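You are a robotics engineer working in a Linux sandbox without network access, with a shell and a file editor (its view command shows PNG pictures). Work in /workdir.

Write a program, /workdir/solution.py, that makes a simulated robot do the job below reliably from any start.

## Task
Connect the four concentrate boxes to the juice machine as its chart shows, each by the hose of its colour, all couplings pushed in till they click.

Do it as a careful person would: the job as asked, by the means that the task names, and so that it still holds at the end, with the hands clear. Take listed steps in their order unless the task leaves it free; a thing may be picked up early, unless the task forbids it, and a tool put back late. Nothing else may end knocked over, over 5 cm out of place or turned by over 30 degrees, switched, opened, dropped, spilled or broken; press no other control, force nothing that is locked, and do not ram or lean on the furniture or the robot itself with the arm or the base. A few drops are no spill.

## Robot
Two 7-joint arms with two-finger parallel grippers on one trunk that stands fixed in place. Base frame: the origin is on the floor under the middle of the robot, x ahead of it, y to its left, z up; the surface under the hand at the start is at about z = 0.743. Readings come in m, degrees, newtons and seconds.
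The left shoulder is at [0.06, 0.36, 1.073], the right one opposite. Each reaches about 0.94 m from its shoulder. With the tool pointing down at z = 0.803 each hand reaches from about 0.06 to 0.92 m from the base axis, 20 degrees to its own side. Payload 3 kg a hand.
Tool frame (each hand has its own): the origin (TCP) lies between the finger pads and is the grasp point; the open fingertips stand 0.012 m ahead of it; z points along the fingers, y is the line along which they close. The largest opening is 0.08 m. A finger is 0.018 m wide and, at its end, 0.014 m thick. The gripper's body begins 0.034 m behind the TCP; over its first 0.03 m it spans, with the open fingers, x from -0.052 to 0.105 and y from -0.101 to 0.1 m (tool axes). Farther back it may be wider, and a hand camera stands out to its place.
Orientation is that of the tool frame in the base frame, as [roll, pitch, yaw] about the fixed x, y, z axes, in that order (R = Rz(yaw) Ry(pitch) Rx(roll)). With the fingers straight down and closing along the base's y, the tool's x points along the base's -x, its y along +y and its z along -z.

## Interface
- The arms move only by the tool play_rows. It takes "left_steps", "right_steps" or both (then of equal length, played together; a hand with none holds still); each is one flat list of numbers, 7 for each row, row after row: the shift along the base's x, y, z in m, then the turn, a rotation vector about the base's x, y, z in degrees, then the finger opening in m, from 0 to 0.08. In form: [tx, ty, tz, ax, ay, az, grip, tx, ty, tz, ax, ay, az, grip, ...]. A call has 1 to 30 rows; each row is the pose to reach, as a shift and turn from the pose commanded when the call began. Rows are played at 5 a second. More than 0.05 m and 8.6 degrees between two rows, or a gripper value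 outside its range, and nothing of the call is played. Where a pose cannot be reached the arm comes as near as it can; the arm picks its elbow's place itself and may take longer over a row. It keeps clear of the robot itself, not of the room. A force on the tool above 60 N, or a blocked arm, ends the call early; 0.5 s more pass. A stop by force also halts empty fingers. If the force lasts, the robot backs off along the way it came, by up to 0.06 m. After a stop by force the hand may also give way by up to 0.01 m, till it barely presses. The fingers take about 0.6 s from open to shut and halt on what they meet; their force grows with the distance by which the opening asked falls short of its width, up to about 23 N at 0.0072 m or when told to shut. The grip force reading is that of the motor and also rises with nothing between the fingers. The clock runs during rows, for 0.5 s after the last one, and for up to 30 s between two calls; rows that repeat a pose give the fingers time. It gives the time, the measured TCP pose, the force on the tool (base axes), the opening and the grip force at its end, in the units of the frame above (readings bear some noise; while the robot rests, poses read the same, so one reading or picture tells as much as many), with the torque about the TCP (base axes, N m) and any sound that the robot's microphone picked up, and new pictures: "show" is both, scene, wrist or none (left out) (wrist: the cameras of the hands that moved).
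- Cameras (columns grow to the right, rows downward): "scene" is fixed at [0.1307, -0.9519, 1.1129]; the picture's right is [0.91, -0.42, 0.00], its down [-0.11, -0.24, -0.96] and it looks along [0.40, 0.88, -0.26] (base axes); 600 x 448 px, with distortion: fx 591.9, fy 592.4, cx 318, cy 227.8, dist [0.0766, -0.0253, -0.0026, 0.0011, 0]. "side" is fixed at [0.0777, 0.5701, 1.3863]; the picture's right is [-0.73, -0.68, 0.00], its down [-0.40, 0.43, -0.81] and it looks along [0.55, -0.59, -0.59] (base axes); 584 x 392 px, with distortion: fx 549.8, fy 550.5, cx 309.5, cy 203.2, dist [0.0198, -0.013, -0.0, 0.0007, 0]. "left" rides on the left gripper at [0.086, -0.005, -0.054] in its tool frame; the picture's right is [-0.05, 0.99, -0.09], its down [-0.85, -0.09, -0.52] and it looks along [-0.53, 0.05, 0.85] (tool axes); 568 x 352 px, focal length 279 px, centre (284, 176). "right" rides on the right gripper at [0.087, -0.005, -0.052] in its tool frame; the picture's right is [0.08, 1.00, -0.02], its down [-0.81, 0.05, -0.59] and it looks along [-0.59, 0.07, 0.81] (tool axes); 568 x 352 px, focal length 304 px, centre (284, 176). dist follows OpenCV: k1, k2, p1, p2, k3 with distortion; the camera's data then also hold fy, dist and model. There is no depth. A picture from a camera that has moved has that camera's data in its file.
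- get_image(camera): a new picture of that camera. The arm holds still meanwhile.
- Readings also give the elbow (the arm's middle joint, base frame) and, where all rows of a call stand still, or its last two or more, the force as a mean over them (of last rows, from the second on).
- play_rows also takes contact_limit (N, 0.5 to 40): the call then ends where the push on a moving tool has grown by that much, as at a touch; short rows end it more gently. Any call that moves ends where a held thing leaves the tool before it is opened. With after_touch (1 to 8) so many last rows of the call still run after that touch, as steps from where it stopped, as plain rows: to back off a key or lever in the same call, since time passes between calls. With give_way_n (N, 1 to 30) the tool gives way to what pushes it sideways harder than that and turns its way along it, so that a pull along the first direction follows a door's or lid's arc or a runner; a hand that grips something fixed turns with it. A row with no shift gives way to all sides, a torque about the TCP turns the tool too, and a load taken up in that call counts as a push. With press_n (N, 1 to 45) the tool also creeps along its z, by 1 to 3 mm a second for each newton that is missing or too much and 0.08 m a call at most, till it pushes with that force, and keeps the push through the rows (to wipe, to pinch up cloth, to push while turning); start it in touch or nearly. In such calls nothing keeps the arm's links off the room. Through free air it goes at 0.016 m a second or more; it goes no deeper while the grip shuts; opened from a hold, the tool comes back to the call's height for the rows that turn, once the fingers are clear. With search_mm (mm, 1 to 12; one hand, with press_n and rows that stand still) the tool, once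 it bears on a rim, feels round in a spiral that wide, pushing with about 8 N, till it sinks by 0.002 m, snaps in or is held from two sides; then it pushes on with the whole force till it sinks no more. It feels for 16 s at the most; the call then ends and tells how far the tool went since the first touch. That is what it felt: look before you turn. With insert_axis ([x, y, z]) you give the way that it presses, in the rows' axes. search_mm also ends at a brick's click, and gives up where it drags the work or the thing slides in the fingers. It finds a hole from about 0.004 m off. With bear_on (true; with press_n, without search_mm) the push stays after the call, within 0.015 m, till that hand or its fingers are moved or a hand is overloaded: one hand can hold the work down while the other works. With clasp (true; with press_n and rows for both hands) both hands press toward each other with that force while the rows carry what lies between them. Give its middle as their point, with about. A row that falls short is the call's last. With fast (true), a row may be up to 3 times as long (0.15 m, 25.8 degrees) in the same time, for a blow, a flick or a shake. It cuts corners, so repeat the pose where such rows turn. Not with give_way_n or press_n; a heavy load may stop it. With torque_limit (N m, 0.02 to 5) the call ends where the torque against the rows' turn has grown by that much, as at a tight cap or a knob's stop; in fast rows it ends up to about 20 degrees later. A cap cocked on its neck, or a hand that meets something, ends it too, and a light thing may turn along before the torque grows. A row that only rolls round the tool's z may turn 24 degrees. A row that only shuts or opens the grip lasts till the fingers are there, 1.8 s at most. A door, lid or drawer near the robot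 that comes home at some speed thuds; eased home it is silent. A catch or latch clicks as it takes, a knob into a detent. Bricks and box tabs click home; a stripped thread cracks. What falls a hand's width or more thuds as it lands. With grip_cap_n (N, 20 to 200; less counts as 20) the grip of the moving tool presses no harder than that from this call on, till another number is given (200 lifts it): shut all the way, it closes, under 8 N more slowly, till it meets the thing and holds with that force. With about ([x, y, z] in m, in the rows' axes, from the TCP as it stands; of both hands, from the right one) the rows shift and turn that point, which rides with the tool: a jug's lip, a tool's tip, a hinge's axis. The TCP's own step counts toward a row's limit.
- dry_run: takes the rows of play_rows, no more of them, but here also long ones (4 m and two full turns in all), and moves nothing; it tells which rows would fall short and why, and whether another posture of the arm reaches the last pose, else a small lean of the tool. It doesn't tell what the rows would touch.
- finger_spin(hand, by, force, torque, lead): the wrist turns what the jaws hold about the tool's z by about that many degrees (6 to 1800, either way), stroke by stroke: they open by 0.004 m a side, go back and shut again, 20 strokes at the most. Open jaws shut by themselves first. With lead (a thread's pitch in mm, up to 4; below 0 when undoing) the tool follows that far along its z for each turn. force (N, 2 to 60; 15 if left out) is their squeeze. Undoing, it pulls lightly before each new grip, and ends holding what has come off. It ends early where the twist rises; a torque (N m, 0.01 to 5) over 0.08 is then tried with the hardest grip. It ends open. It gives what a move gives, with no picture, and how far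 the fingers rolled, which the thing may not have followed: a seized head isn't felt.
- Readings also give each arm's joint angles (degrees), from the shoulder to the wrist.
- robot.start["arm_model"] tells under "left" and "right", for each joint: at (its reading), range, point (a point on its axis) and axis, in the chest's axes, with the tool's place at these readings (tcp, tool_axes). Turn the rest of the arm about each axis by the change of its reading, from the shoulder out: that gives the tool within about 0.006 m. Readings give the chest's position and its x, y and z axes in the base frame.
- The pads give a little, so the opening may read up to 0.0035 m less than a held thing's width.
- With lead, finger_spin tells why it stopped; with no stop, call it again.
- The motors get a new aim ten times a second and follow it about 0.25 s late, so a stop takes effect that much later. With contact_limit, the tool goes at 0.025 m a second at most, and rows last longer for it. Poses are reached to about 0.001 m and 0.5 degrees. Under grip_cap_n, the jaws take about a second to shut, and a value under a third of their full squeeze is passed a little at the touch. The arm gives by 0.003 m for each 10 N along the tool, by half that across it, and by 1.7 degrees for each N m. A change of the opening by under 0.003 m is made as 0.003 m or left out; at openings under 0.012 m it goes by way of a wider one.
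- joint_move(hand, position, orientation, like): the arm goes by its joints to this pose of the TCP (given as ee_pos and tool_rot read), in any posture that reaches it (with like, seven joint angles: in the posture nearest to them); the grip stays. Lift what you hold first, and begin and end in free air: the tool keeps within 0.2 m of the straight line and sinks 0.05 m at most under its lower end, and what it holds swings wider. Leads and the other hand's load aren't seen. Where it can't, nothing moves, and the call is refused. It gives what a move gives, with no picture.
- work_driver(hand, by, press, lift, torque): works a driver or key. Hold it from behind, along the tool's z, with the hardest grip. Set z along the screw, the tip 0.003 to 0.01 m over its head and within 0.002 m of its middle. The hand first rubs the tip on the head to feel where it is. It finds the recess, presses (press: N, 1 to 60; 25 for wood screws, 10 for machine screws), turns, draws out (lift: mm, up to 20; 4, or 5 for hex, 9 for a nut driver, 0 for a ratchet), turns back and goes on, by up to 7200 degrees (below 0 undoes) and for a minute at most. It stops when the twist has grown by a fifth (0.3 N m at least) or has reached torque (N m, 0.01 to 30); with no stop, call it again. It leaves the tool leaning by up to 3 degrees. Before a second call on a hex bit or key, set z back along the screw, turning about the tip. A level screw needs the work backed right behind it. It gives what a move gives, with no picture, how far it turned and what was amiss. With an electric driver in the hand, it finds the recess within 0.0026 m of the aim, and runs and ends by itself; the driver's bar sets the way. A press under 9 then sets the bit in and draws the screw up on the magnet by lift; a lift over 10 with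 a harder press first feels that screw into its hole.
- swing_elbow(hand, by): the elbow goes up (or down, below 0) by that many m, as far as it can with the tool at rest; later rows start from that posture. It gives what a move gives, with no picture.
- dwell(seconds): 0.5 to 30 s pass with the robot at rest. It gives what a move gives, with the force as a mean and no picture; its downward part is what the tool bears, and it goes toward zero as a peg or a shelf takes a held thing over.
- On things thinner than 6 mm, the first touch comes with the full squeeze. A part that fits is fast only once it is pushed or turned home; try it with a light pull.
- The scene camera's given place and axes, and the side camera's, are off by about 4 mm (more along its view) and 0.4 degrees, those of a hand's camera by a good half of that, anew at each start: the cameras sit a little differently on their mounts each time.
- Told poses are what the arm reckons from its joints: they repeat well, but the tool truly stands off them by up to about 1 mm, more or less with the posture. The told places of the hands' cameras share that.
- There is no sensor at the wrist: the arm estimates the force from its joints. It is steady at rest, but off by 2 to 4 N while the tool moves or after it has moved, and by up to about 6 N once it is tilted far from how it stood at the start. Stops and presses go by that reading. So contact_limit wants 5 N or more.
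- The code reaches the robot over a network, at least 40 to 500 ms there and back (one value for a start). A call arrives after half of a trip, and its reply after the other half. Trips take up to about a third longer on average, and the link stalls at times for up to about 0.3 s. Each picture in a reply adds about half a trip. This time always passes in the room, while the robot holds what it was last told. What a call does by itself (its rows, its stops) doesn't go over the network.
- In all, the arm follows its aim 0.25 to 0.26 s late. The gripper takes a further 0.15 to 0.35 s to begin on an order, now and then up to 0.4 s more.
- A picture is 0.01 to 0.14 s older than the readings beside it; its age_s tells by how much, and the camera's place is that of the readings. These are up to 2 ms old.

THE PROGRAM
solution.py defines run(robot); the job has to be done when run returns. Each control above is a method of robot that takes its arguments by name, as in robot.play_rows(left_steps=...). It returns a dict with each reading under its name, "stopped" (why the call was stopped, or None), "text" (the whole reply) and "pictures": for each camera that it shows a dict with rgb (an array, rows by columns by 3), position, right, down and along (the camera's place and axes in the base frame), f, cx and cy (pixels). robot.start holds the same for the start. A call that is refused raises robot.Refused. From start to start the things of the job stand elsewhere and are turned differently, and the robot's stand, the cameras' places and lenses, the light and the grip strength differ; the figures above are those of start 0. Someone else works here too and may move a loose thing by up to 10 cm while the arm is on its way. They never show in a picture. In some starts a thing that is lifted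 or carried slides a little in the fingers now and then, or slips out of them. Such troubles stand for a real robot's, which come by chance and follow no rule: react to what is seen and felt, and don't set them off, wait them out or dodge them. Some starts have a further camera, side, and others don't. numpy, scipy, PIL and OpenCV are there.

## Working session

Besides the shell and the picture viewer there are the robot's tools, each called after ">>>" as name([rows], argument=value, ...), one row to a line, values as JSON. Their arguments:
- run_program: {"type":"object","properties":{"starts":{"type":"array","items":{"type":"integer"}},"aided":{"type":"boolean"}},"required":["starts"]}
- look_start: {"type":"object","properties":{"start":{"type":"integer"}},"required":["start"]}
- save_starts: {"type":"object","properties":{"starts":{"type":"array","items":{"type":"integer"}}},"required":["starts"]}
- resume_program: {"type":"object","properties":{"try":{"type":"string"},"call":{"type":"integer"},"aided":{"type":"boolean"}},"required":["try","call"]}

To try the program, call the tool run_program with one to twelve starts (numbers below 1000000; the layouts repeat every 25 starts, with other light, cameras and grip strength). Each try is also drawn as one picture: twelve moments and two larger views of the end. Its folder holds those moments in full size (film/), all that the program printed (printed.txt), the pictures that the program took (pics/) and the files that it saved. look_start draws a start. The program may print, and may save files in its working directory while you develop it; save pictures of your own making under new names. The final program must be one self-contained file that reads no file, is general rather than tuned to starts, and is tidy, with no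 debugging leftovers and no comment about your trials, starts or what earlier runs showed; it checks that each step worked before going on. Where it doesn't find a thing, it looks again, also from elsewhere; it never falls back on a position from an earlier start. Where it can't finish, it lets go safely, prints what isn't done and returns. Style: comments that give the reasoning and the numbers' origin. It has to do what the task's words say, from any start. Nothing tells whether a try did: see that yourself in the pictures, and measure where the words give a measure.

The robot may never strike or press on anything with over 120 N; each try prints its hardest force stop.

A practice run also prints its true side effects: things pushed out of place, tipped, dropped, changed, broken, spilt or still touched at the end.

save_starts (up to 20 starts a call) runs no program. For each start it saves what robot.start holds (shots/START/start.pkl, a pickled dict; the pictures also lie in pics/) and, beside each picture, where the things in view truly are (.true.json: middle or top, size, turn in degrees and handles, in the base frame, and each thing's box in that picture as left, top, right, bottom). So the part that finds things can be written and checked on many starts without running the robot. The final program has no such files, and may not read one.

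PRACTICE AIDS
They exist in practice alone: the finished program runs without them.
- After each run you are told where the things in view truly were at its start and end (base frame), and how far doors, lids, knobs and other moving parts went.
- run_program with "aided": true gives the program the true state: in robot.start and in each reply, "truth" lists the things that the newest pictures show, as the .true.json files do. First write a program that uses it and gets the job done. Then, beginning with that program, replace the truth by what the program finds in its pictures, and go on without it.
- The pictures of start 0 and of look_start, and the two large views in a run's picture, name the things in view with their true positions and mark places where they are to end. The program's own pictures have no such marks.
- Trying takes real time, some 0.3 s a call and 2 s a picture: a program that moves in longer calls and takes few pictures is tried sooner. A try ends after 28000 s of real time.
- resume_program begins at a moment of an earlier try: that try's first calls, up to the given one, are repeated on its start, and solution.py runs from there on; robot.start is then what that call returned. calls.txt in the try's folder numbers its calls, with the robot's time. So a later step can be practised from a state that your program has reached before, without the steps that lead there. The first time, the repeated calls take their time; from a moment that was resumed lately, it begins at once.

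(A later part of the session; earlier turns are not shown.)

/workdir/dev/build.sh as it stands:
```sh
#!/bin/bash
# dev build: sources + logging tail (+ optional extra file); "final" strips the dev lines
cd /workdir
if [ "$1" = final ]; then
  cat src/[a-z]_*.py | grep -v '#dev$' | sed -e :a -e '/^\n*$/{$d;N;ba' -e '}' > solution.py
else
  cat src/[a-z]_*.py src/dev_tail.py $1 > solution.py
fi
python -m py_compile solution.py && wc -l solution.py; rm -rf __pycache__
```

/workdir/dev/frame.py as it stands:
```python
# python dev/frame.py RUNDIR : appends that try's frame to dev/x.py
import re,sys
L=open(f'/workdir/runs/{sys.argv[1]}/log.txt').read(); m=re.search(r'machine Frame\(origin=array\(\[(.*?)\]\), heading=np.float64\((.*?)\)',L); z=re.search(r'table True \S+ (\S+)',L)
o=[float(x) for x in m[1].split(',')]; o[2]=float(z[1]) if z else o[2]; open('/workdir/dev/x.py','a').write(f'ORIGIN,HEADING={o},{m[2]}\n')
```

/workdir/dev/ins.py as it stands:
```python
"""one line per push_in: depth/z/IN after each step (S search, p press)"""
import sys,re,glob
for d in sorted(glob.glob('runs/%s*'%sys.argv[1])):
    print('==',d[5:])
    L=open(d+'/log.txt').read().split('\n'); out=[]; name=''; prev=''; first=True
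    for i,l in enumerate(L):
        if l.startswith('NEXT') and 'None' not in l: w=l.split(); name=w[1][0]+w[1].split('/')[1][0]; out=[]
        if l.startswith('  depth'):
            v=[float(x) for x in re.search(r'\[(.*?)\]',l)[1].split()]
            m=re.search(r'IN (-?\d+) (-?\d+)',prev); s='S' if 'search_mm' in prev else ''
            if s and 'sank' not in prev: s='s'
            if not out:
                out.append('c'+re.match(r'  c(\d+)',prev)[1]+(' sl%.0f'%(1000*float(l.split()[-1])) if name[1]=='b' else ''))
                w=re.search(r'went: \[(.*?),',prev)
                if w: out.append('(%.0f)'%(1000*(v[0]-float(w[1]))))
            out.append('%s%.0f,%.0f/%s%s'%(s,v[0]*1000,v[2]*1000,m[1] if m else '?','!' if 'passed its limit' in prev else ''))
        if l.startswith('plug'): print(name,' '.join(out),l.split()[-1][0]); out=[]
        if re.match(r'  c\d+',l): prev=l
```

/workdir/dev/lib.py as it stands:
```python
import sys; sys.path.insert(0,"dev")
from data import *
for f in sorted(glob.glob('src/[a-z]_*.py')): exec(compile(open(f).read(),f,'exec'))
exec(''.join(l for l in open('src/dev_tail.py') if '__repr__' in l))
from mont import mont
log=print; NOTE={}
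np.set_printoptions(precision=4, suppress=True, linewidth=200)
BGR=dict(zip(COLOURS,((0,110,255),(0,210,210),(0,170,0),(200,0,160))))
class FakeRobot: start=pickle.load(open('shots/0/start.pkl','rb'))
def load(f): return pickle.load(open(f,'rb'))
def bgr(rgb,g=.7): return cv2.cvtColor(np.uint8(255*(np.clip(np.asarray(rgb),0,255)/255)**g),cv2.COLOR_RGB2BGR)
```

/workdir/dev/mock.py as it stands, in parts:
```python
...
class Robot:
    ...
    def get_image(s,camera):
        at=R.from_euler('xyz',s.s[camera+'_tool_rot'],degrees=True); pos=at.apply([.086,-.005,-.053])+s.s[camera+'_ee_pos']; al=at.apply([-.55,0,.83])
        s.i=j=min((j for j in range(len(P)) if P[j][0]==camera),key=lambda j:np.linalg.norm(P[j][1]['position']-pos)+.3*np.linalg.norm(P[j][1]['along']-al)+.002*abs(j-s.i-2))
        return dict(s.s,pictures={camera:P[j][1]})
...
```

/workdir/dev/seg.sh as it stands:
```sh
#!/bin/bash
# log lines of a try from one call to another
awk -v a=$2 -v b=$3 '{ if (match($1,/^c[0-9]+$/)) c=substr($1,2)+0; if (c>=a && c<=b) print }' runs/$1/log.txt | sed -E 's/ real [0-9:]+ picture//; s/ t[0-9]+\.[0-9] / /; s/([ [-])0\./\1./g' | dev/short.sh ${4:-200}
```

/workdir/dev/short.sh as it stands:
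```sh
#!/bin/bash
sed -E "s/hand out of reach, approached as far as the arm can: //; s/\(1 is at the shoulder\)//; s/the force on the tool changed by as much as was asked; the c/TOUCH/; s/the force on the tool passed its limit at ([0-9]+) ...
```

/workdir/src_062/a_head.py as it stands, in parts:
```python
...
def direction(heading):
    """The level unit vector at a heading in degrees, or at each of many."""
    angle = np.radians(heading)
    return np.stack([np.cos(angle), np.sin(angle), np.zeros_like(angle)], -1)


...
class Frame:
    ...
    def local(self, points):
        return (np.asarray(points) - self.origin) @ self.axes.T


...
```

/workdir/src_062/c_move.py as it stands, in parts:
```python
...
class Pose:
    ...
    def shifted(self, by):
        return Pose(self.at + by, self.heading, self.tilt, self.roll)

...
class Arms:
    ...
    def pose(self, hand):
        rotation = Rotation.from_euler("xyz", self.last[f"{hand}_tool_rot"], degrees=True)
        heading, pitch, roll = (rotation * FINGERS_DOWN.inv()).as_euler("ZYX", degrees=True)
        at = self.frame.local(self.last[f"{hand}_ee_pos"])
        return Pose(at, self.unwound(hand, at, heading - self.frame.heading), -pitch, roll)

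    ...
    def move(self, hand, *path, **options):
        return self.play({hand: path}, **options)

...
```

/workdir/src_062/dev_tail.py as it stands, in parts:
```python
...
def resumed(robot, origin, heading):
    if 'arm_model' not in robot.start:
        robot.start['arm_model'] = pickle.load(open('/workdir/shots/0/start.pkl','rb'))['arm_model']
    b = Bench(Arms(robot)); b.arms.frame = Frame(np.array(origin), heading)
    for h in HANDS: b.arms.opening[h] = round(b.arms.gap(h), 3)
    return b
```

```bash
cd /workdir && cat > dev/x.py <<'EOF'
def state(arms, r):
    return [(t['name'][:8], arms.frame.local(t['centre']).round(4).tolist(), t.get('yaw'), t.get('tilt')) for t in r.get('truth') or [] if t['name'].startswith(('grape', 'purple c'))]
def run(robot):
    b = resumed(robot, ORIGIN, HEADING); arms = b.arms; arms.opening['right'] = 0
    p = arms.pose('right')
    def show():
        print(arms.last['clock'], arms.pose('right'), state(arms, arms.last), [l for l in arms.last['text'].split('\n') if 'heard' in l])
    r = robot.get_image(camera='scene'); print(state(arms, r))
    for k in range(5):
        arms.move('right', p.shifted([.003 * (k + 1), 0, 0]), step=0.0031, contact_limit=7); show()
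    arms.move('right', hold=11, press_n=18, search_mm=6, insert_axis=list(direction(0) @ arms.frame.axes)); show()
    robot.get_image(camera='scene')
EOF
python dev/frame.py 062_start2007; tail -1 dev/x.py; dev/build.sh dev/x.py; dev/seg.sh 062_start2006 336 352 190;  dev/seg.sh 062_start2008 392 420 190 | grep -v '^ c[0-9]* r'
```

```text
ORIGIN,HEADING=[0.7374, -0.0346, 0.741],6.0
1732 solution.py
 c336 l [-.0482 .314 .0627] -5 30 0 F [-.8,-1.9,2.0] g .0177 J 9 30 -12 -30 {cl7} TOUCH 
 c337 l [-.0416 .311 .0622] -5 29 -0 F [-1.4,-.4,-.1] g .0173 J 7 30 -9 -29 {pr18,se6} SANK; the comm ['went: [.0066,-.0031,-.0006]']
 depth [ .0076 -.0022 .0057] False slack .0012
 c338 l [-.0391 .3084 .0609] -4 30 -0 F [-6.1,-3.1,1.1] g .0174 J 7 30 -11 -28 
 depth [ .0103 -.0047 .0044] False slack .0057
 c339 l [-.0367 .3091 .0604] -4 28 -0 F [-7.2,-3.4,-10.5] g .0173 J 3 30 -8 -27 {pr18,se6} ['went: [.0022,.0005,-.0004]']
 depth [ .0126 -.0038 .0039] False slack .0012
 c340 l [-.0337 .3097 .0599] -4 31 0 F [-3.7,-2.5,-7.2] g .0173 J 5 29 -11 -27 
 depth [ .0156 -.0029 .0034] False slack .0057
 c341 l [-.0307 .3085 .06 ] -4 31 -0 F [-6.1,-.6,-6.0] g .0174 J 6 29 -12 -26 
 depth [ .0187 -.0038 .0035] False slack .0057
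 c342 l [-.0289 .3079 .0623] -4 32 0 F [-7.4,-1.5,-2.0] g .0174 J 6 29 -12 -26 
 depth [ .0205 -.0042 .0058] False slack .0057
 c343 l [-.0276 .3067 .0659] -4 31 0 F [-11.9,-3.9,2.4] g .0174 J 5 30 -11 -26 
 depth [ .0219 -.0054 .0094] False slack .0057
 c344 l [-.027 .3062 .0674] -3 31 0 F [-17.4,-2.3,5.9] g .0173 J 4 35 -10 -30 MISS .004 
 depth [ .0226 -.0058 .0109] False slack .0057
 c345 l [-.0315 .3034 .0603] -1 30 -0 F [-8.0,-3.4,4.4] g .0173 J 1 36 -9 -27 OVER101
 depth [ .0183 -.0089 .0038] False slack .0057
 c346 p058_left
NOTE regrip
 c347 l [-.0319 .3033 .0606] -1 30 -0 F [1.5,-.3,-.5] g .0173 J 0 36 -8 -27 
 c348 l [-.0331 .3028 .0606] -1 30 -0 F [-1.4,-.9,.4] g .0262 J 0 36 -8 -27 
 c349 l [-.0633 .3055 .0561] -5 30 0 F [-.2,-1.1,.0] g .0262 J 10 31 -14 -30 {cl11} 
 c350 l [-.0637 .3054 .0561] -5 30 0 F [.4,-1.1,.3] g .0123 J 10 31 -14 -30 
 c351 l [-.059 .305 .0556] -5 29 0 F [-1.4,-1.9,1.2] g .0122 J 9 31 -12 -30 {cl7} TOUCH 
 c352 l [-.0591 .3057 .0565] -5 30 0 F [-.7,-.3,.8] g .0084 J 9 31 -13 -30 
 c392 p071_right
 filled 1.00* .98* 1.00* 1.00* .00 .00 1.00* .75*
couplings green ['0.83 -.030 -.004 45','0.80 -.318 -.448 -90','0.52 -.060 -.040 30']
 rake 7.74 left (-.087 -.077 .0159 h-15 t25) rake -> (-.247 -.077 .0159 h-15 t25)
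NEXT green/box left (-.087 -.077 .0159 h-15 t25) rake -> (-.247 -.077 .0159 h-15 t25)
 c393 l [-.1111 -.0711 .2501] -15 -0 -0 F [-.3,1.1,.7] g .08 J 23 -13 63 31 
 c394 p072_left
closer green/box ['0.92 -.025 -.001 42']
 rake 7.53 left (-.087 -.083 .0148 h-15 t12) rake -> (-.247 -.083 .0148 h-15 t12)
GRIP left (-.087 -.083 .0148 h-15 t12) rake -> (-.247 -.083 .0148 h-15 t12)
 c395 l [-.0988 -.0788 .251 ] -15 0 0 F [.2,.2,.1] g .0 J 22 -14 64 30 
 c396 l [-.0871 -.0828 .0391] -15 12 0 F [.9,-.2,-.6] g .0 J 12 -27 30 42 {cl11} 
 c397 l [-.0863 -.083 .0146] -15 12 0 F [.9,-.8,.7] g .0 J 11 -28 29 42 {cl7} 
 c398 l [-.0862 -.083 .0149] -15 12 0 F [1.0,-.8,.6] g .0 J 11 -28 29 42 
 c399 l [-.1399 -.0819 .0156] -15 12 0 F [4.5,-1.6,.0] g .0 J 9 -30 23 48 {cl11} TOUCH 
 c400 l [-.1401 -.0827 .0154] -15 12 0 F [5.0,-1.3,.3] g .0 J 9 -30 23 48 
 c401 l [-.1592 -.0777 .1266] -15 0 -0 F [6.3,.1,-5.6] g .0 J 21 -17 45 36 {cl11} 
 c402 l [-.158 -.0816 .128 ] 1 0 -1 F [6.0,-3.3,-3.0] g .0797 J 18 -14 44 51 {cl11} TOUCH 
 c403 l [-.1563 -.0816 .1368] 0 1 -2 F [8.1,-3.7,-5.9] g .0797 J 18 -14 44 50 {cl7} TOUCH 
NOTE hooked
 c404 l [-.1602 -.0812 .1297] 0 -0 0 F [11.0,-4.1,-7.2] g .0794 J 17 -14 47 50 {cl11} 
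 c405 l [-.1534 -.0797 .1272] 11 0 -1 F [10.1,-2.1,-7.1] g .0794 J 15 -12 44 59 {cl11} TOUCH 
 c406 l [-.1496 -.078 .1369] 9 1 -2 F [8.5,-1.5,-8.1] g .0794 J 16 -12 44 57 {cl9} TOUCH 
NOTE hooked
 c407 l [-.1542 -.0779 .1302] 8 1 -1 F [10.2,-2.8,-5.9] g .0794 J 15 -13 44 57 {cl11} TOUCH 
 c408 l [-.1499 -.0769 .1404] 7 1 -2 F [9.8,-2.1,-6.8] g .0794 J 16 -12 44 55 {cl11} TOUCH 
NOTE hooked
 c409 l [-.1574 -.0767 .1306] 7 0 -0 F [15.3,-3.2,-8.4] g .0794 J 16 -12 45 55 {cl11} 
 c410 l [-.1503 -.0738 .1281] 16 1 -2 F [13.0,-2.2,-6.5] g .079 J 13 -11 43 64 {cl11} TOUCH 
 c411 l [-.145 -.0742 .1399] 15 2 -3 F [11.6,-1.0,-5.5] g .0794 J 14 -11 42 62 {cl11} TOUCH 
NOTE hooked
 c412 l [-.1498 -.0735 .1313] 14 1 -2 F [11.3,-.2,-6.5] g .0794 J 14 -11 43 61 {cl11} TOUCH 
 c413 l [-.1443 -.0726 .1437] 13 2 -3 F [10.2,-.4,-6.7] g .0794 J 14 -11 42 60 {cl11} TOUCH 
 c414 l [-.153 -.0278 .1735] 10 3 -5 F [-.3,.6,-.3] g .08 J 16 -8 39 52 OVER86 
 untwist right [-17.6 -9.8]
 c416 p073_left
 c417 p074_right
 filled .64* .00* .97* .00* .00 .00 .00* .42*
NOTE unseen {orange/box,purple/machine,yellow/box}
couplings yellow ['0.56 .036 -.334 -15','0.55 .076 -.374 -120','0.51 -.204 -.064 90']
couplings purple ['0.59 .052 .116 15','0.48 -.028 -.234 -180','0.47 -.096 -.198 150']
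couplings green ['0.69 -.140 -.016 -180','0.50 -.190 -.018 -15','0.50 -.284 -.022 0']
couplings orange ['0.63 .078 -.026 -90','0.56 -.198 .156 90','0.47 -.140 .010 -165']
 c418 l [-.2619 .2743 .4735] -0 17 0 F [1.7,-.3,-1.1] g .0797 J 2 -2 63 13 
 c419 p075_left
 c420 p076_right
boxes .92 h80 .075 .329 0 | .89 h138 .051 .215 1 | .94 h325 .075 -.231 0 | .92 h101 .059 -.384 -40
plan yellow z8* n29 > .079 -.448 -2
```

>>> resume_program(try="062_start2007", call=204, aided=true)

```text
start 2007: the program ran to its end; ended at 731 s after 8 calls; force stops 2, the hardest at 60 N; side effects: ju grape a is still touched; picture: runs/063_start2007/film.png
truly, at the start (base frame, m): orange hose middle [0.607, 0.101, 0.749]; orange coupling middle [0.514, 0.356, 0.75], turned -135.0 degrees; orange coupling middle [0.677, -0.167, 0.75], turned -61.0 degrees; green hose middle [0.442, 0.011, 0.745]; green coupling middle [0.396, 0.293, 0.75], turned 91.0 degrees; green coupling middle [0.488, -0.271, 0.75], turned 173.0 degrees; purple hose middle [0.632, -0.028, 0.745]; purple coupling middle [0.565, 0.25, 0.75], turned 111.0 degrees; purple coupling middle [0.698, -0.306, 0.75], turned -129.0 degrees; yellow hose middle [0.551, -0.084, 0.745]; yellow coupling middle [0.478, 0.178, 0.75], turned -151.0 degrees; yellow coupling middle [0.524, -0.363, 0.75], turned 163.0 degrees; apple concentrate box middle [0.713, 0.198, 0.835], turned -75.0 degrees; grape concentrate box middle [0.83, -0.254, 0.835], turned -90.0 degrees; pineapple concentrate box middle [0.795, -0.415, 0.835], turned -77.0 degrees; orange concentrate box middle [0.751, 0.382, 0.835], turned -91.0 degrees
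truly, at the end (base frame, m): orange hose middle [0.59, 0.15, 0.769]; orange coupling middle [0.678, 0.367, 0.79], turned 56.0 degrees; orange coupling middle [0.717, -0.007, 0.79], turned -115.0 degrees; green hose middle [0.599, 0.006, 0.773]; green coupling middle [0.73, -0.123, 0.79], turned -126.0 degrees; purple hose middle [0.603, -0.104, 0.764]; purple coupling middle [0.701, 0.049, 0.795], turned -151.0 degrees; purple coupling middle [0.744, -0.264, 0.79], turned -154.0 degrees; yellow hose middle [0.537, -0.093, 0.745]; yellow coupling middle [0.477, 0.183, 0.75], turned -155.0 degrees; yellow coupling middle [0.523, -0.376, 0.75], turned 163.0 degrees; apple concentrate box middle [0.787, 0.207, 0.835], turned -87.0 degrees; grape concentrate box middle [0.836, -0.256, 0.835], turned -84.0 degrees; orange concentrate box middle [0.771, 0.377, 0.835], turned -84.0 degrees
[('purple c', [-0.0436, 0.0866, 0.049], 107.0, 90), ('purple c', [-0.0174, -0.2288, 0.049], -155.0, 90), ('grape co', [0.0749, -0.2305, 0.094], -84.0, 0)]
710.9 (-0.055 0.086 0.0613 h0 t29) [('purple c', [-0.0396, 0.0862, 0.05], 105.0, 90), ('purple c', [-0.0174, -0.2288, 0.049], -155.0, 90), ('grape co', [0.0749, -0.2305, 0.094], -84.0, 0)] []
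711.6 (-0.052 0.086 0.0617 h0 t29) [('purple c', [-0.0366, 0.0859, 0.05], 121.0, 90), ('purple c', [-0.0174, -0.2288, 0.049], -155.0, 90), ('grape co', [0.0749, -0.2305, 0.094], -84.0, 0)] []
712.6 (-0.049 0.086 0.0614 h0 t29) [('purple c', [-0.0335, 0.0866, 0.05], 101.0, 90), ('purple c', [-0.0174, -0.2288, 0.049], -155.0, 90), ('grape co', [0.0749, -0.2305, 0.094], -84.0, 0)] []
713.4 (-0.046 0.087 0.0613 h0 t29) [('purple c', [-0.0315, 0.0864, 0.05], 100.0, 90), ('purple c', [-0.0174, -0.2288, 0.049], -155.0, 90), ('grape co', [0.0749, -0.2305, 0.094], -84.0, 0)] []
714.4 (-0.044 0.088 0.0614 h0 t29) [('purple c', [-0.0295, 0.0872, 0.05], 109.0, 90), ('purple c', [-0.0174, -0.2288, 0.049], -155.0, 90), ('grape co', [0.0749, -0.2305, 0.094], -84.0, 0)] []
731.4 (-0.041 0.087 0.0685 h3 t29) [('purple c', [-0.0275, 0.0869, 0.054], -151.0, 80), ('purple c', [-0.0174, -0.2288, 0.049], -154.0, 90), ('grape co', [0.0749, -0.2305, 0.094], -84.0, 0)] []
```

```bash
cd /workdir && dev/build.sh; dev/seg.sh 062_start2008 474 525 170 | grep -v '^ c[0-9]* r\|^ hold'; cat dev/top.py | head -30; S=.0031 python dev/top.py 062_start2008 60 112 3
```

```text
1719 solution.py
 c474 p086_right
 filled .96* .97* 1.00* .98* .00 .90* 1.00* .82*
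couplings green ['0.54 -.152 .198 0','0.50 -.212 .188 0','0.47 -.266 .176 0']
NEXT green/machine left (-.329 .177 .0132 h0 t5) -> (-.119 .397 .0132 h-76 t5)
 c475 l [-.3337 .1769 .2505] -0 -0 0 F [.0,.0,.2] g .08 J 21 12 49 20 
 c476 p087_left
GRIP left (-.329 .175 .0132 h4 t5) -> (-.119 .395 .0132 h-71 t5)
 c477 l [-.3341 .1746 .2498] 4 0 0 F [1.1,-.7,-.7] g .0342 J 23 13 48 23 
 c478 l [-.3289 .1746 .038 ] 4 4 -0 F [.3,.5,-1.6] g .0342 J 3 -44 4 69 {cl11} 
 c479 l [-.3296 .1754 .0136] 4 5 0 F [2.0,.5,-1.3] g .0342 J -9 -53 -1 78 {cl7} 
 c480 l [-.3296 .1755 .0137] 4 5 0 F [2.0,.2,-1.2] g .0058 J -9 -53 -1 78 
 c481 l [-.1473 .3714 .1325] -62 -0 -0 F [.4,.1,-1.3] g .0058 J 18 -7 32 -57 {cl11} 
 c482 l [-.1208 .3997 .1324] -71 0 -0 F [1.4,-1.5,-.5] g .0058 J 18 -9 34 -68 {cl11} 
 c483 l [-.1185 .3949 .0386] -72 5 -0 F [.2,.3,-1.2] g .0058 J 16 -10 22 -70 {cl11} 
 c484 l [-.1189 .3946 .0161] -71 5 0 F [.0,-.5,.7] g .0058 J 15 -11 18 -69 {cl7} 
 c485 l [-.119 .3949 .0148] -71 5 0 F [-.4,-.2,-1.5] g .0336 J 15 -11 18 -69 
 c486 l [-.1599 .4 .1301] -71 0 0 F [1.8,-1.0,-1.9] g .0336 J 17 -7 30 -70 {cl11} 
 c487 l [-.16 .3996 .1307] -91 -0 -0 F [1.0,1.5,-.5] g .08 J 19 -8 31 -89 {cl11} 
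 c488 l [-.1599 .4001 .1303] -72 -0 -0 F [.1,1.3,-1.2] g .08 J 16 -7 31 -70 {cl11} 
 c489 l [-.1606 .3992 .3096] -72 -0 -0 F [.7,.1,-.6] g .08 J 16 2 57 -77 {cl7} 
 c490 l [-.281 .275 .4378] 0 -7 -0 F [-.3,-.7,-.7] g .08 J 30 15 87 -2 
 untwist left [30.7 15.7]
 c491 l [-.2811 .2756 .4367] -0 -7 0 F [2.1,-.9,-1.0] g .08 J 0 1 84 11 
 c492 p088_left
 c493 p089_right
 filled .94* .85* 1.00* .98* .00 1.00* 1.00* .75*
couplings green ['0.51 -.112 .230 -45','0.50 -.180 .476 90','0.48 -.188 .434 90']
NEXT green/machine left (-.184 .600 .0132 h-67 t5) -> (0.026 .500 .0132 h-116 t5)
 c494 l [-.1869 .6046 .2506] -68 -0 -0 F [1.1,-.9,-.2] g .08 J -34 2 49 -96 
 c495 p090_left
GRIP left (-.185 .598 .0132 h-87 t5) -> (0.025 .498 .0132 h-136 t5)
 c496 l [-.1849 .6019 .2497] -87 -0 0 F [.4,-1.2,-1.1] g .0339 J -33 2 49 -116 
 c497 l [-.1853 .5976 .0384] -88 5 -0 F [1.8,-.4,-.3] g .0339 J -19 31 29 -138 {cl11} 
 c498 l [-.1849 .598 .0127] -87 5 0 F [2.6,-.3,-1.2] g .0339 J -17 33 26 -139 {cl7} 
 c499 l [-.1849 .5976 .0128] -87 5 0 F [2.3,-.3,-1.4] g .0058 J -16 34 26 -140 
 c500 l [.0282 .5008 .1129] -136 -0 -0 F [.4,.5,-1.5] g .0058 J -14 12 48 -154 {cl11} 
 c501 l [.025 .4976 .0389] -136 5 -0 F [.5,.4,.2] g .0058 J -11 15 49 -156 {cl11} 
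 c502 l [.0269 .4984 .0216] -136 5 0 F [-1.1,.5,.1] g .0058 J -10 15 48 -157 MISS .007 {cl7} ['the left forearm leant on something,up to 28 N']
 c503 l [.0272 .4983 .0214] -136 5 1 F [-.7,.8,-.4] g .0336 J -10 15 47 -157 ['the left forearm leant on something,up to 32 N','hardest press of base,trunk or arm so far:
 c504 l [-.0068 .501 .1236] -136 1 -0 F [1.3,.3,-1.0] g .0336 J -15 12 47 -155 MISS .007 {cl11} ['the left forearm leant on something,up to 32 N','hardest press of base,t
 c505 l [-.0047 .5017 .1294] -156 -0 0 F [-.2,.8,-1.3] g .08 J -11 9 45 -173 {cl11} ['hardest press of base,trunk or arm so far: 32 N']
 c506 l [-.0045 .5013 .1298] -136 -0 0 F [1.0,-.5,.6] g .08 J -14 11 45 -155 {cl11} ['hardest press of base,trunk or arm so far: 32 N']
 c507 l [-.1204 .5012 .3099] -136 -0 0 F [.4,1.1,-1.2] g .08 J -18 1 58 -151 {cl7} ['hardest press of base,trunk or arm so far: 32 N']
 c508 l [-.2809 .2755 .4378] 0 -7 -0 F [.7,.0,-1.5] g .08 J 7 4 85 8 ['hardest press of base,trunk or arm so far: 32 N']
 c509 p091_left
 c510 p092_right
 filled .99* .94* 1.00* .97* .00 1.00* 1.00* .70*
couplings green ['0.78 .100 .578 45','0.49 -.072 .208 -30','0.45 -.080 .426 -135']
NEXT green/machine left (0.092 .570 .0155 h45 t30)
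 c511 l [.0701 .548 .2495] 45 -0 0 F [2.0,-.6,-1.7] g .08 J -3 2 70 29 ['hardest press of base,trunk or arm so far: 32 N']
 c512 p093_left
closer green/machine ['0.93 .102 .579 39']
GRIP left (0.093 .571 .0155 h39 t30)
 c513 l [.0687 .5532 .2498] 39 0 -0 F [2.7,.8,-.5] g .0339 J -4 3 69 23 ['hardest press of base,trunk or arm so far: 32 N']
 c514 l [.0932 .5704 .0408] 39 30 0 F [-.9,.6,-.5] g .0339 J -17 -4 10 36 {cl11} ['hardest press of base,trunk or arm so far: 32 N']
 c515 l [.0926 .5714 .0149] 39 30 0 F [-.3,.8,.5] g .0339 J -17 -3 9 36 {cl7} ['hardest press of base,trunk or arm so far: 32 N']
 c516 l [.0927 .5713 .0151] 39 30 0 F [.0,.7,.7] g .0176 J -17 -3 9 36 ['hardest press of base,trunk or arm so far: 32 N']
 c517 l [-.0316 .4566 .1 ] 40 -1 -1 F [1.1,1.3,-1.4] g .0173 J -1 2 39 29 {cl11} TOUCH ['hardest press of base,trunk or arm so far: 32 N']
plug green/machine NONE
 c518 l [-.0386 .4579 .1014] 34 -0 -0 F [.1,3.0,-1.9] g .0173 J 0 1 38 24 {cl11} TOUCH ['hardest press of base,trunk or arm so far: 32 N']
 c519 l [-.0525 .4581 .1003] 26 -0 -0 F [.5,1.3,-2.1] g .0173 J 0 0 37 16 {cl11} TOUCH ['hardest press of base,trunk or arm so far: 32 N']
 c520 l [.0689 .552 .1008] 39 -0 0 F [.8,-.2,-.5] g .0173 J -2 2 55 22 {cl11} ['hardest press of base,trunk or arm so far: 32 N']
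 c521 l [.0932 .5718 .0411] 39 30 -0 F [1.2,.2,-.8] g .0173 J -17 -4 10 36 {cl11} ['hardest press of base,trunk or arm so far: 32 N']
 c522 l [.092 .5712 .0167] 39 30 0 F [1.6,.6,-.1] g .0173 J -17 -4 10 37 {cl7} ['hardest press of base,trunk or arm so far: 32 N']
 c523 l [.092 .5713 .0169] 39 30 0 F [1.6,.6,.0] g .0342 J -17 -4 10 37 ['hardest press of base,trunk or arm so far: 32 N']
 c524 l [.0689 .5528 .1307] 39 -0 -0 F [1.5,1.1,-1.5] g .0342 J -2 2 57 23 {cl11} ['hardest press of base,trunk or arm so far: 32 N']
 c525 l [.0691 .5524 .1297] 19 -0 -0 F [.4,.6,-.9] g .08 J 0 0 57 4 {cl11} ['hardest press of base,trunk or arm so far: 32 N']
# python dev/top.py RUNDIR first last [cols] : rectified overviews before each step, with the grips
from lib import *
import re,os
d='runs/'+sys.argv[1]; L=open(d+'/log.txt').read().split('\n'); pics=[]; st=[]
for l in L:
    m=re.search(r'picture (p\d+_\w+)',l)
    if m: pics.append(m[1])
    if l.startswith('NEXT'): st.append([pics[-2:],l])
    if l.startswith('GRIP'): st[-1][1]=' '.join(st[-1][1].split()[:2])+l[4:]
st.append([pics[-2:],'NEXT end'])
S=float(os.environ.get('S',.0028)); ims=[]
xs,ys=-steps(-.03,.42,S),-steps(-.6,.6,S); G=grid(xs,ys,.008); px=lambda x,y:(int((.6-y)/S),int((.03-x)/S))
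for n,(ps,l) in list(enumerate(st))[int(sys.argv[2]):int(sys.argv[3])+1]:
    P=[load(f'{d}/{p}.pkl') for p in ps]; fr=Frame(*P[0]['note']['machine']); V=[View(p['pic'],fr,p['note']['casts'][q[5:]]) for p,q in zip(P,ps)]
    im=np.ascontiguousarray(bgr(np.where((G[...,1]>0)[...,None],V[0].read(G),V[1].read(G)),.85))
    q=[tuple(map(float,m)) for m in re.findall(r'\((\S+) (\S+) \S+ h',l)]
    if q: cv2.circle(im,px(*q[0]),6,(0,0,255),1)
    if len(q)>1: cv2.arrowedLine(im,px(*q[0]),px(*q[1]),(0,0,255),1)
    cv2.putText(im,'%d %s'%(n,' '.join(l.split()[1:3])),(3,im.shape[0]-4),0,.42,(0,255,255),1); ims.append(im)
mont(ims,'view/a.png',int(sys.argv[4]) if len(sys.argv)>4 else 3,1)Traceback (most recent call last):
  File "/workdir/dev/top.py", line 20, in <module>
    mont(ims,'view/a.png',int(sys.argv[4]) if len(sys.argv)>4 else 3,1)
    ~~~~^^^^^^^^^^^^^^^^^^^^^^^^^^^^^^^^^^^^^^^^^^^^^^^^^^^^^^^^^^^^^^^
  File "/workdir/dev/mont.py", line 4, in mont
    h=max(i.shape[0] for i in ims);w=max(i.shape[1] for i in ims)
ValueError: max() iterable argument is empty
```

View /workdir/view/a.png

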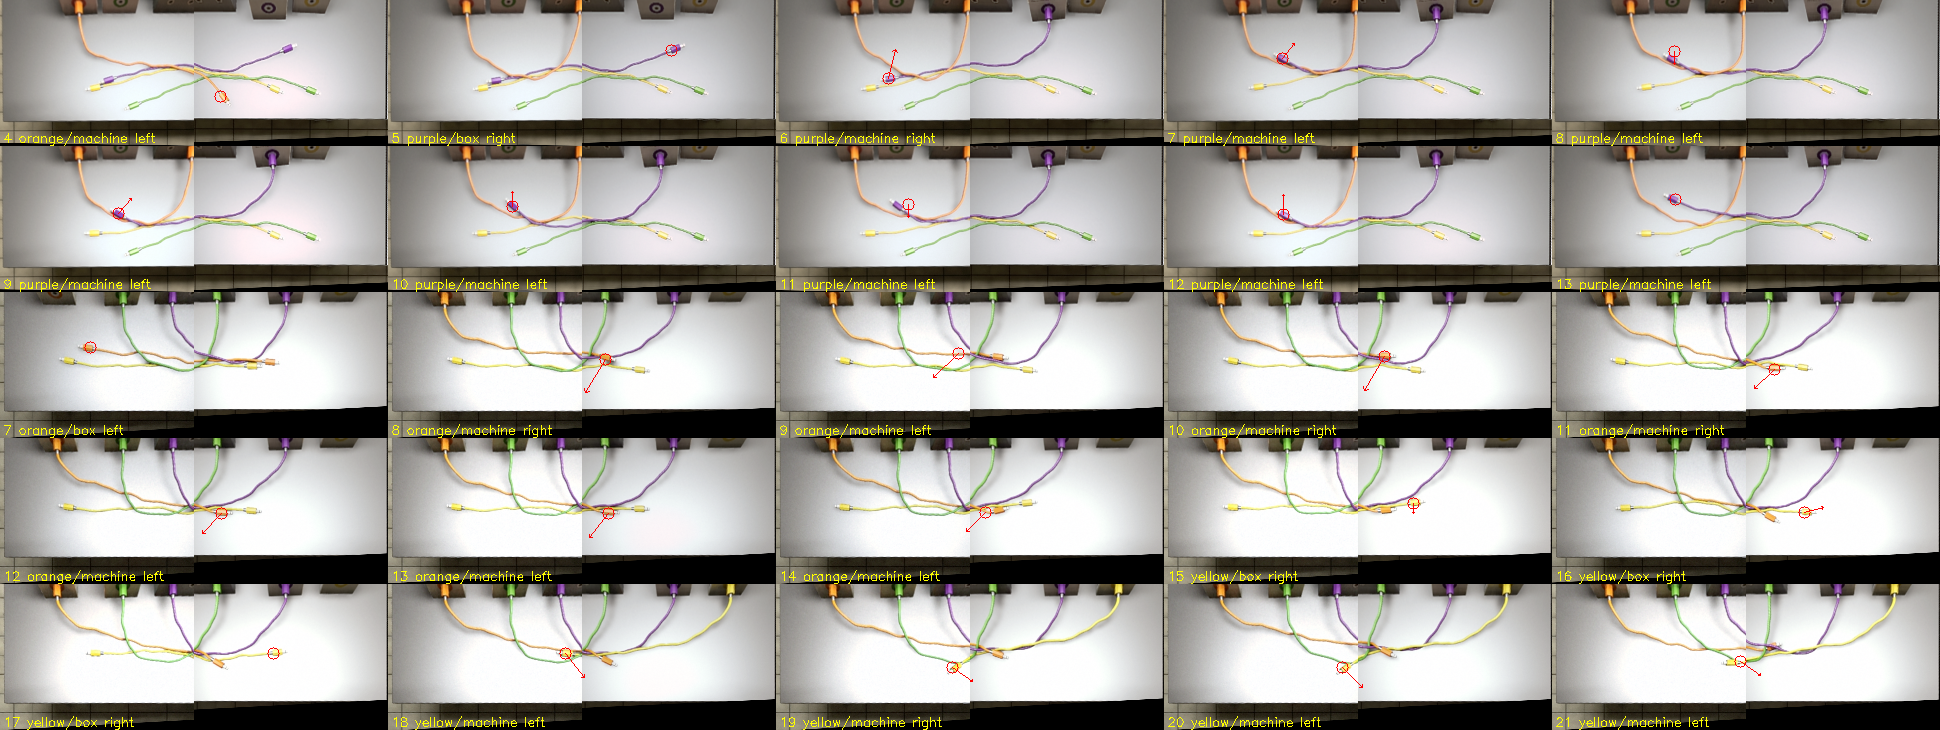

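```bash
cd /workdir && S=.0031 python dev/top.py 062_start2008 4 19 4
```

```text
(no output)
```

View /workdir/view/a.png

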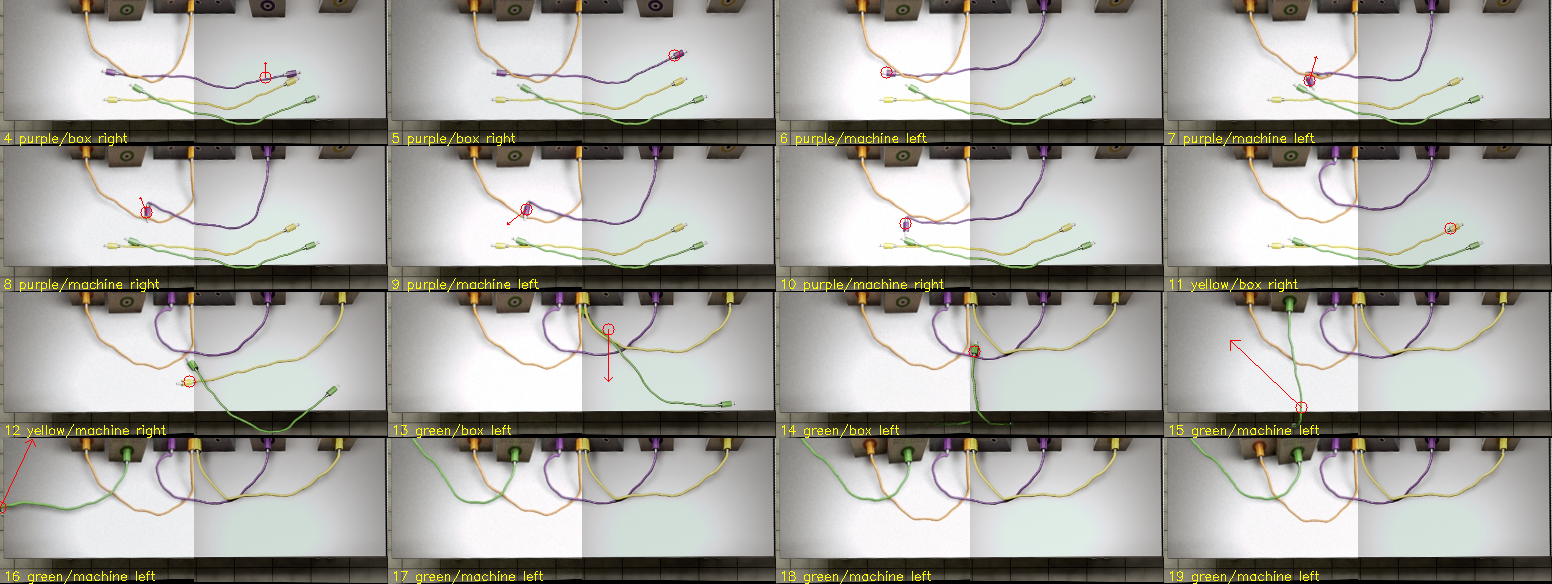

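```bash
cd /workdir && python dev/ins.py 062 | grep -E '==|N$|!|(\S+ ){9}' | sed 's#/?##g'; for f in runs/0{26,34,37,46,52,60,62}_*/log.txt; do grep -B1 -E 'passed its limit' $f | dev/short.sh 170 | grep -B1 -E 'OVER(6[6-9]|[7-9][0-9]|1[0-9][0-9])' | sed "s#^#${f:5:13} #" | sed -E 's/ t[0-9]+\.[0-9] / /; s/([ [-])0\./\1./g; s/ J [-0-9 ]+ / /'; done | cut -c1-150; dev/seg.sh 062_start2001 119 132 170 | grep -v '^ c[0-9]* r\|^ hold'
```

```text
== 062_start2000
pb c183 sl0 S1,-4 1,-4 S4,-2 8,-2 11,-2 16,-1! C
ob c264 sl0 S6,-2 7,-2 s6,-2 8,-3 10,-3 14,-3 C
om  N
== 062_start2001
om c130 S27,16 25,12 26,11 N
== 062_start2002
gb c218 sl5 S7,2 9,-0 S10,2 15,-0 18,0 20,0 C
== 062_start2003
== 062_start2004
== 062_start2005
pb c171 sl4 S18,0 19,-1 22,-1 26,-0! C
== 062_start2006
yb c218 sl0 S18,0 19,-0 20,0 22,1! C
gb c337 sl1 S8,6 10,4 s13,4 16,3 19,4 20,6 22,9 23,11 18,4! -6,-0 -3,-0 C
gm c378 s6,13 6,10 s6,16 6,9 N
== 062_start2007
ob c89 sl1 s8,-1 9,-2 s8,-1 13,-2 15,-2 15,-2 19,-1 C
pm c206 s3,12 2,11 S7,17 6,12 10,2 12,2 16,1 C
yb c363 sl6 S17,1 18,-0 18,-0 22,-0! C
== 062_start2008
pm c237 S-8,6 -8,4 s-6,8 -6,7 -5,6 -4,6 -3,6 -3,6 N
gb c449 sl6 s15,3 16,3 s18,3 20,1 23,2! 2,-1 C
gm  N
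gm  N
gm  N
gm  N
gm  N
== 062_start2009
== 062_start2010
gb c249 sl6 s23,8 23,8 26,8 29,8 28,11 34,18 10,-3 14,-3 19,-3 25,-3 N
gb c303 sl6 S11,4 12,1 s13,5 16,2 20,0 24,0 26,-0 24,0 -1,-1 0,-3 1,-3 4,-2 C
yb c386 sl0 s12,0 15,-0! C
== 062_start2011
026_start509/  c164 r [-.0324 -.2406 .047 ] -0 34 -0 F [3.4,-2.2,-.5] g .0169 
026_start509/  c165 r [-.024 -.2413 .0499] 1 30 -1 F [-2.3,0.0,-1.1] g .0173 {pr42,gw2} OVER81 
026_start509/ --
026_start509/  depth [ .0248 -.0009 -.0126] False slack .0000
026_start509/  c246 r [-.022 -.2389 .0423] 1 32 0 F [1.0,1.2,-2.8] g .0173 {pr42,gw2} OVER88 
026_start509/ --
026_start509/  depth [ .0152 .0079 -.0077] False slack .0071
026_start509/  c275 l [-.0231 .4261 .0507] 4 31 -1 F [-.8,-.9,-.8] g .0173 {pr42,gw2} OVER67 
026_start509/ --
026_start509/  depth [ .0067 .0028 -.0112] False slack .0000
026_start509/  c492 r [-.0255 -.2387 .0417] 1 29 -1 F [-7.1,0.3,-4.0] g .0173 {pr42,gw2} OVER68 
026_start514/  depth [.015 .0007 .0005] False slack .0000
026_start514/  c285 r [-.0332 .2302 .0556] 1 32 0 F [-.7,3.5,-.5] g .0172 {pr42,gw2} OVER72 ['heard: snap']
034_start503/  c243 real 17:51:55 picture p048_left
034_start503/  c244 l [-.0511 .391 .0542] -3 30 1 F [5.9,-1.6,-.7] g .017 OVER107['heard: snap','IN 22 -4']
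037_start514/  depth [ .0135 -.0154 .0004] False slack .0020
037_start514/  c340 r [-.0309 -.4674 .0583] 2 31 -4 F [-20.9,6.4,-19.0] g .0185 OVER76 ['IN 7 -8']
037_start514/ --
037_start514/  depth [ .0144 -.0352 .0009] False slack .0020
037_start514/  c343 r [-.0284 -.4684 .0571] -0 31 0 F [-3.0,2.3,1.2] g .0175 OVER80 ['IN 5 -9']
046_start720/  c273 r [-.1632 -.327 .0156] -90 30 0 F [-.2,-.2,1.9] g .0171 ['IN 12 -7']
046_start720/  c274 r [-.1491 -.3618 .0984] -54 -0 -1 F [-.1,0.2,-1.3] g .0171 {cl11} OVER156['IN 12 -8']
046_start720/ --
046_start720/  depth [ .0274 -.002 -.0005] False slack .0001
046_start720/  c317 r [-.0212 -.4635 .0552] 10 32 0 F [.0,-1.2,2.3] g .0171 OVER69 ['heard: snap','IN 7 -7']
046_start723/  depth [ .0237 .003 -.0003] False slack .0032
046_start723/  c276 r [-.022 -.3034 .0552] 2 32 -0 F [-3.4,0.7,1.7] g .0172 OVER80 ['heard: snap','IN 8 -7']
046_start723/ --
046_start723/  depth [.0235 .0062 .0001] False slack .0028
046_start723/  c337 r [-.0218 .2365 .0565] 3 31 -1 F [2.3,4.5,0.3] g .0172 OVER68 ['heard: snap','IN 9 -7']
046_start723/ --
046_start723/  depth [ .016 .001 -.0004] False slack .0000
046_start723/  c387 r [-.0226 -.455 .0566] 0 31 0 F [-1.1,1.7,2.4] g .0172 OVER66 ['heard: snap','IN 9 -8']
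052_start723/  depth [ .0182 .0025 -.0017] False slack .0062
052_start723/  c246 r [-.0315 .2332 .0555] -1 30 -0 F [2.0,0.4,-.6] g .0172 OVER88 ['IN 12 -7']
062_start2006  depth [ .0226 -.0058 .0109] False slack .0057
062_start2006  c345 l [-.0315 .3034 .0603] -1 30 -0 F [-8.0,-3.4,4.4] g .0173 OVER101
062_start2008  c413 l [-.1443 -.0726 .1437] 13 2 -3 F [10.2,-.4,-6.7] g .0794 {cl11} TOUCH 
062_start2008  c414 l [-.153 -.0278 .1735] 10 3 -5 F [-.3,0.6,-.3] g .08 OVER86 
062_start2008  c414 r [-.3374 -.5041 .4568] -0 -1 0 F [3.1,-.3,-3.0] g .0797 OVER86 
 c119 p024_right
 filled .00 .95* .00 .00 .00 .00 .00 .00
couplings green ['0.91 -.238 -.368 -105','0.90 -.292 .188 105','0.53 -.230 -.304 90']
couplings purple ['0.90 -.222 .294 135','0.82 -.188 -.218 -90','0.52 -.148 -.086 60']
couplings yellow ['0.94 -.252 .308 105','0.89 -.246 -.246 -105','0.58 -.222 -.142 -105']
couplings orange ['0.78 -.158 -.138 -90','0.54 -.140 .168 90','0.51 -.120 .280 90']
NEXT orange/machine left (-.158 -.126 .0205 h-90 t30)
 c120 l [-.1571 -.0966 .2511] -90 0 -0 F [-1.3,.6,-2.2] g .0801 J 2 -1 69 -46 
 c121 p025_left
closer orange/machine ['0.90 -.162 -.140 -96']
GRIP left (-.161 -.128 .0205 h-96 t30)
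 c122 l [-.1579 -.099 .2496] -96 0 0 F [.6,1.6,-.6] g .0339 J 3 -2 68 -51 
 c123 l [-.16 -.1281 .0458] -96 30 -0 F [1.9,.8,-2.7] g .0339 J 22 14 27 -73 {cl11} 
 c124 l [-.1604 -.1275 .0202] -96 30 -0 F [1.9,.0,-2.1] g .0339 J 22 14 26 -74 {cl7} 
 c125 l [-.1606 -.1283 .027 ] -96 30 -0 F [1.8,-2.0,2.9] g .0171 J 23 14 26 -74 OVER60 
NOTE raised11
 c126 l [-.1032 .0296 .0994] 0 -0 0 F [-1.3,.8,-3.4] g .0171 J -15 15 49 24 {cl11} 
 c127 l [-.0599 .0293 .0713] 0 30 0 F [.4,.3,.1] g .0171 J -27 8 12 36 {cl11} 
 c128 l [-.0579 .0293 .0685] 0 30 0 F [.7,.4,-1.7] g .0171 J -27 8 11 36 {cl11} 
 c129 l [-.0455 .0291 .0671] 0 30 0 F [-.1,-.1,-1.4] g .0171 J -27 8 13 35 {cl7} TOUCH 
 c130 l [-.0164 .0333 .072 ] -0 21 1 F [-1.1,.2,-1.3] g .0168 J -20 9 28 29 {pr18,se6} SANK; the comm ['went: [.0293,.003,.0039]']
 depth [.0266 .0043 .0155] False slack .0000
 c131 l [-.0176 .0323 .0685] -1 30 0 F [-11.5,2.0,6.9] g .0168 J -25 8 15 33 MISS .005 
 depth [.0254 .0033 .012 ] False slack .0115
 c132 l [-.0175 .0316 .0671] -1 30 -0 F [-10.9,-.1,4.4] g .0168 J -24 8 15 33 
 depth [.0255 .0026 .0106] False slack .0115
```

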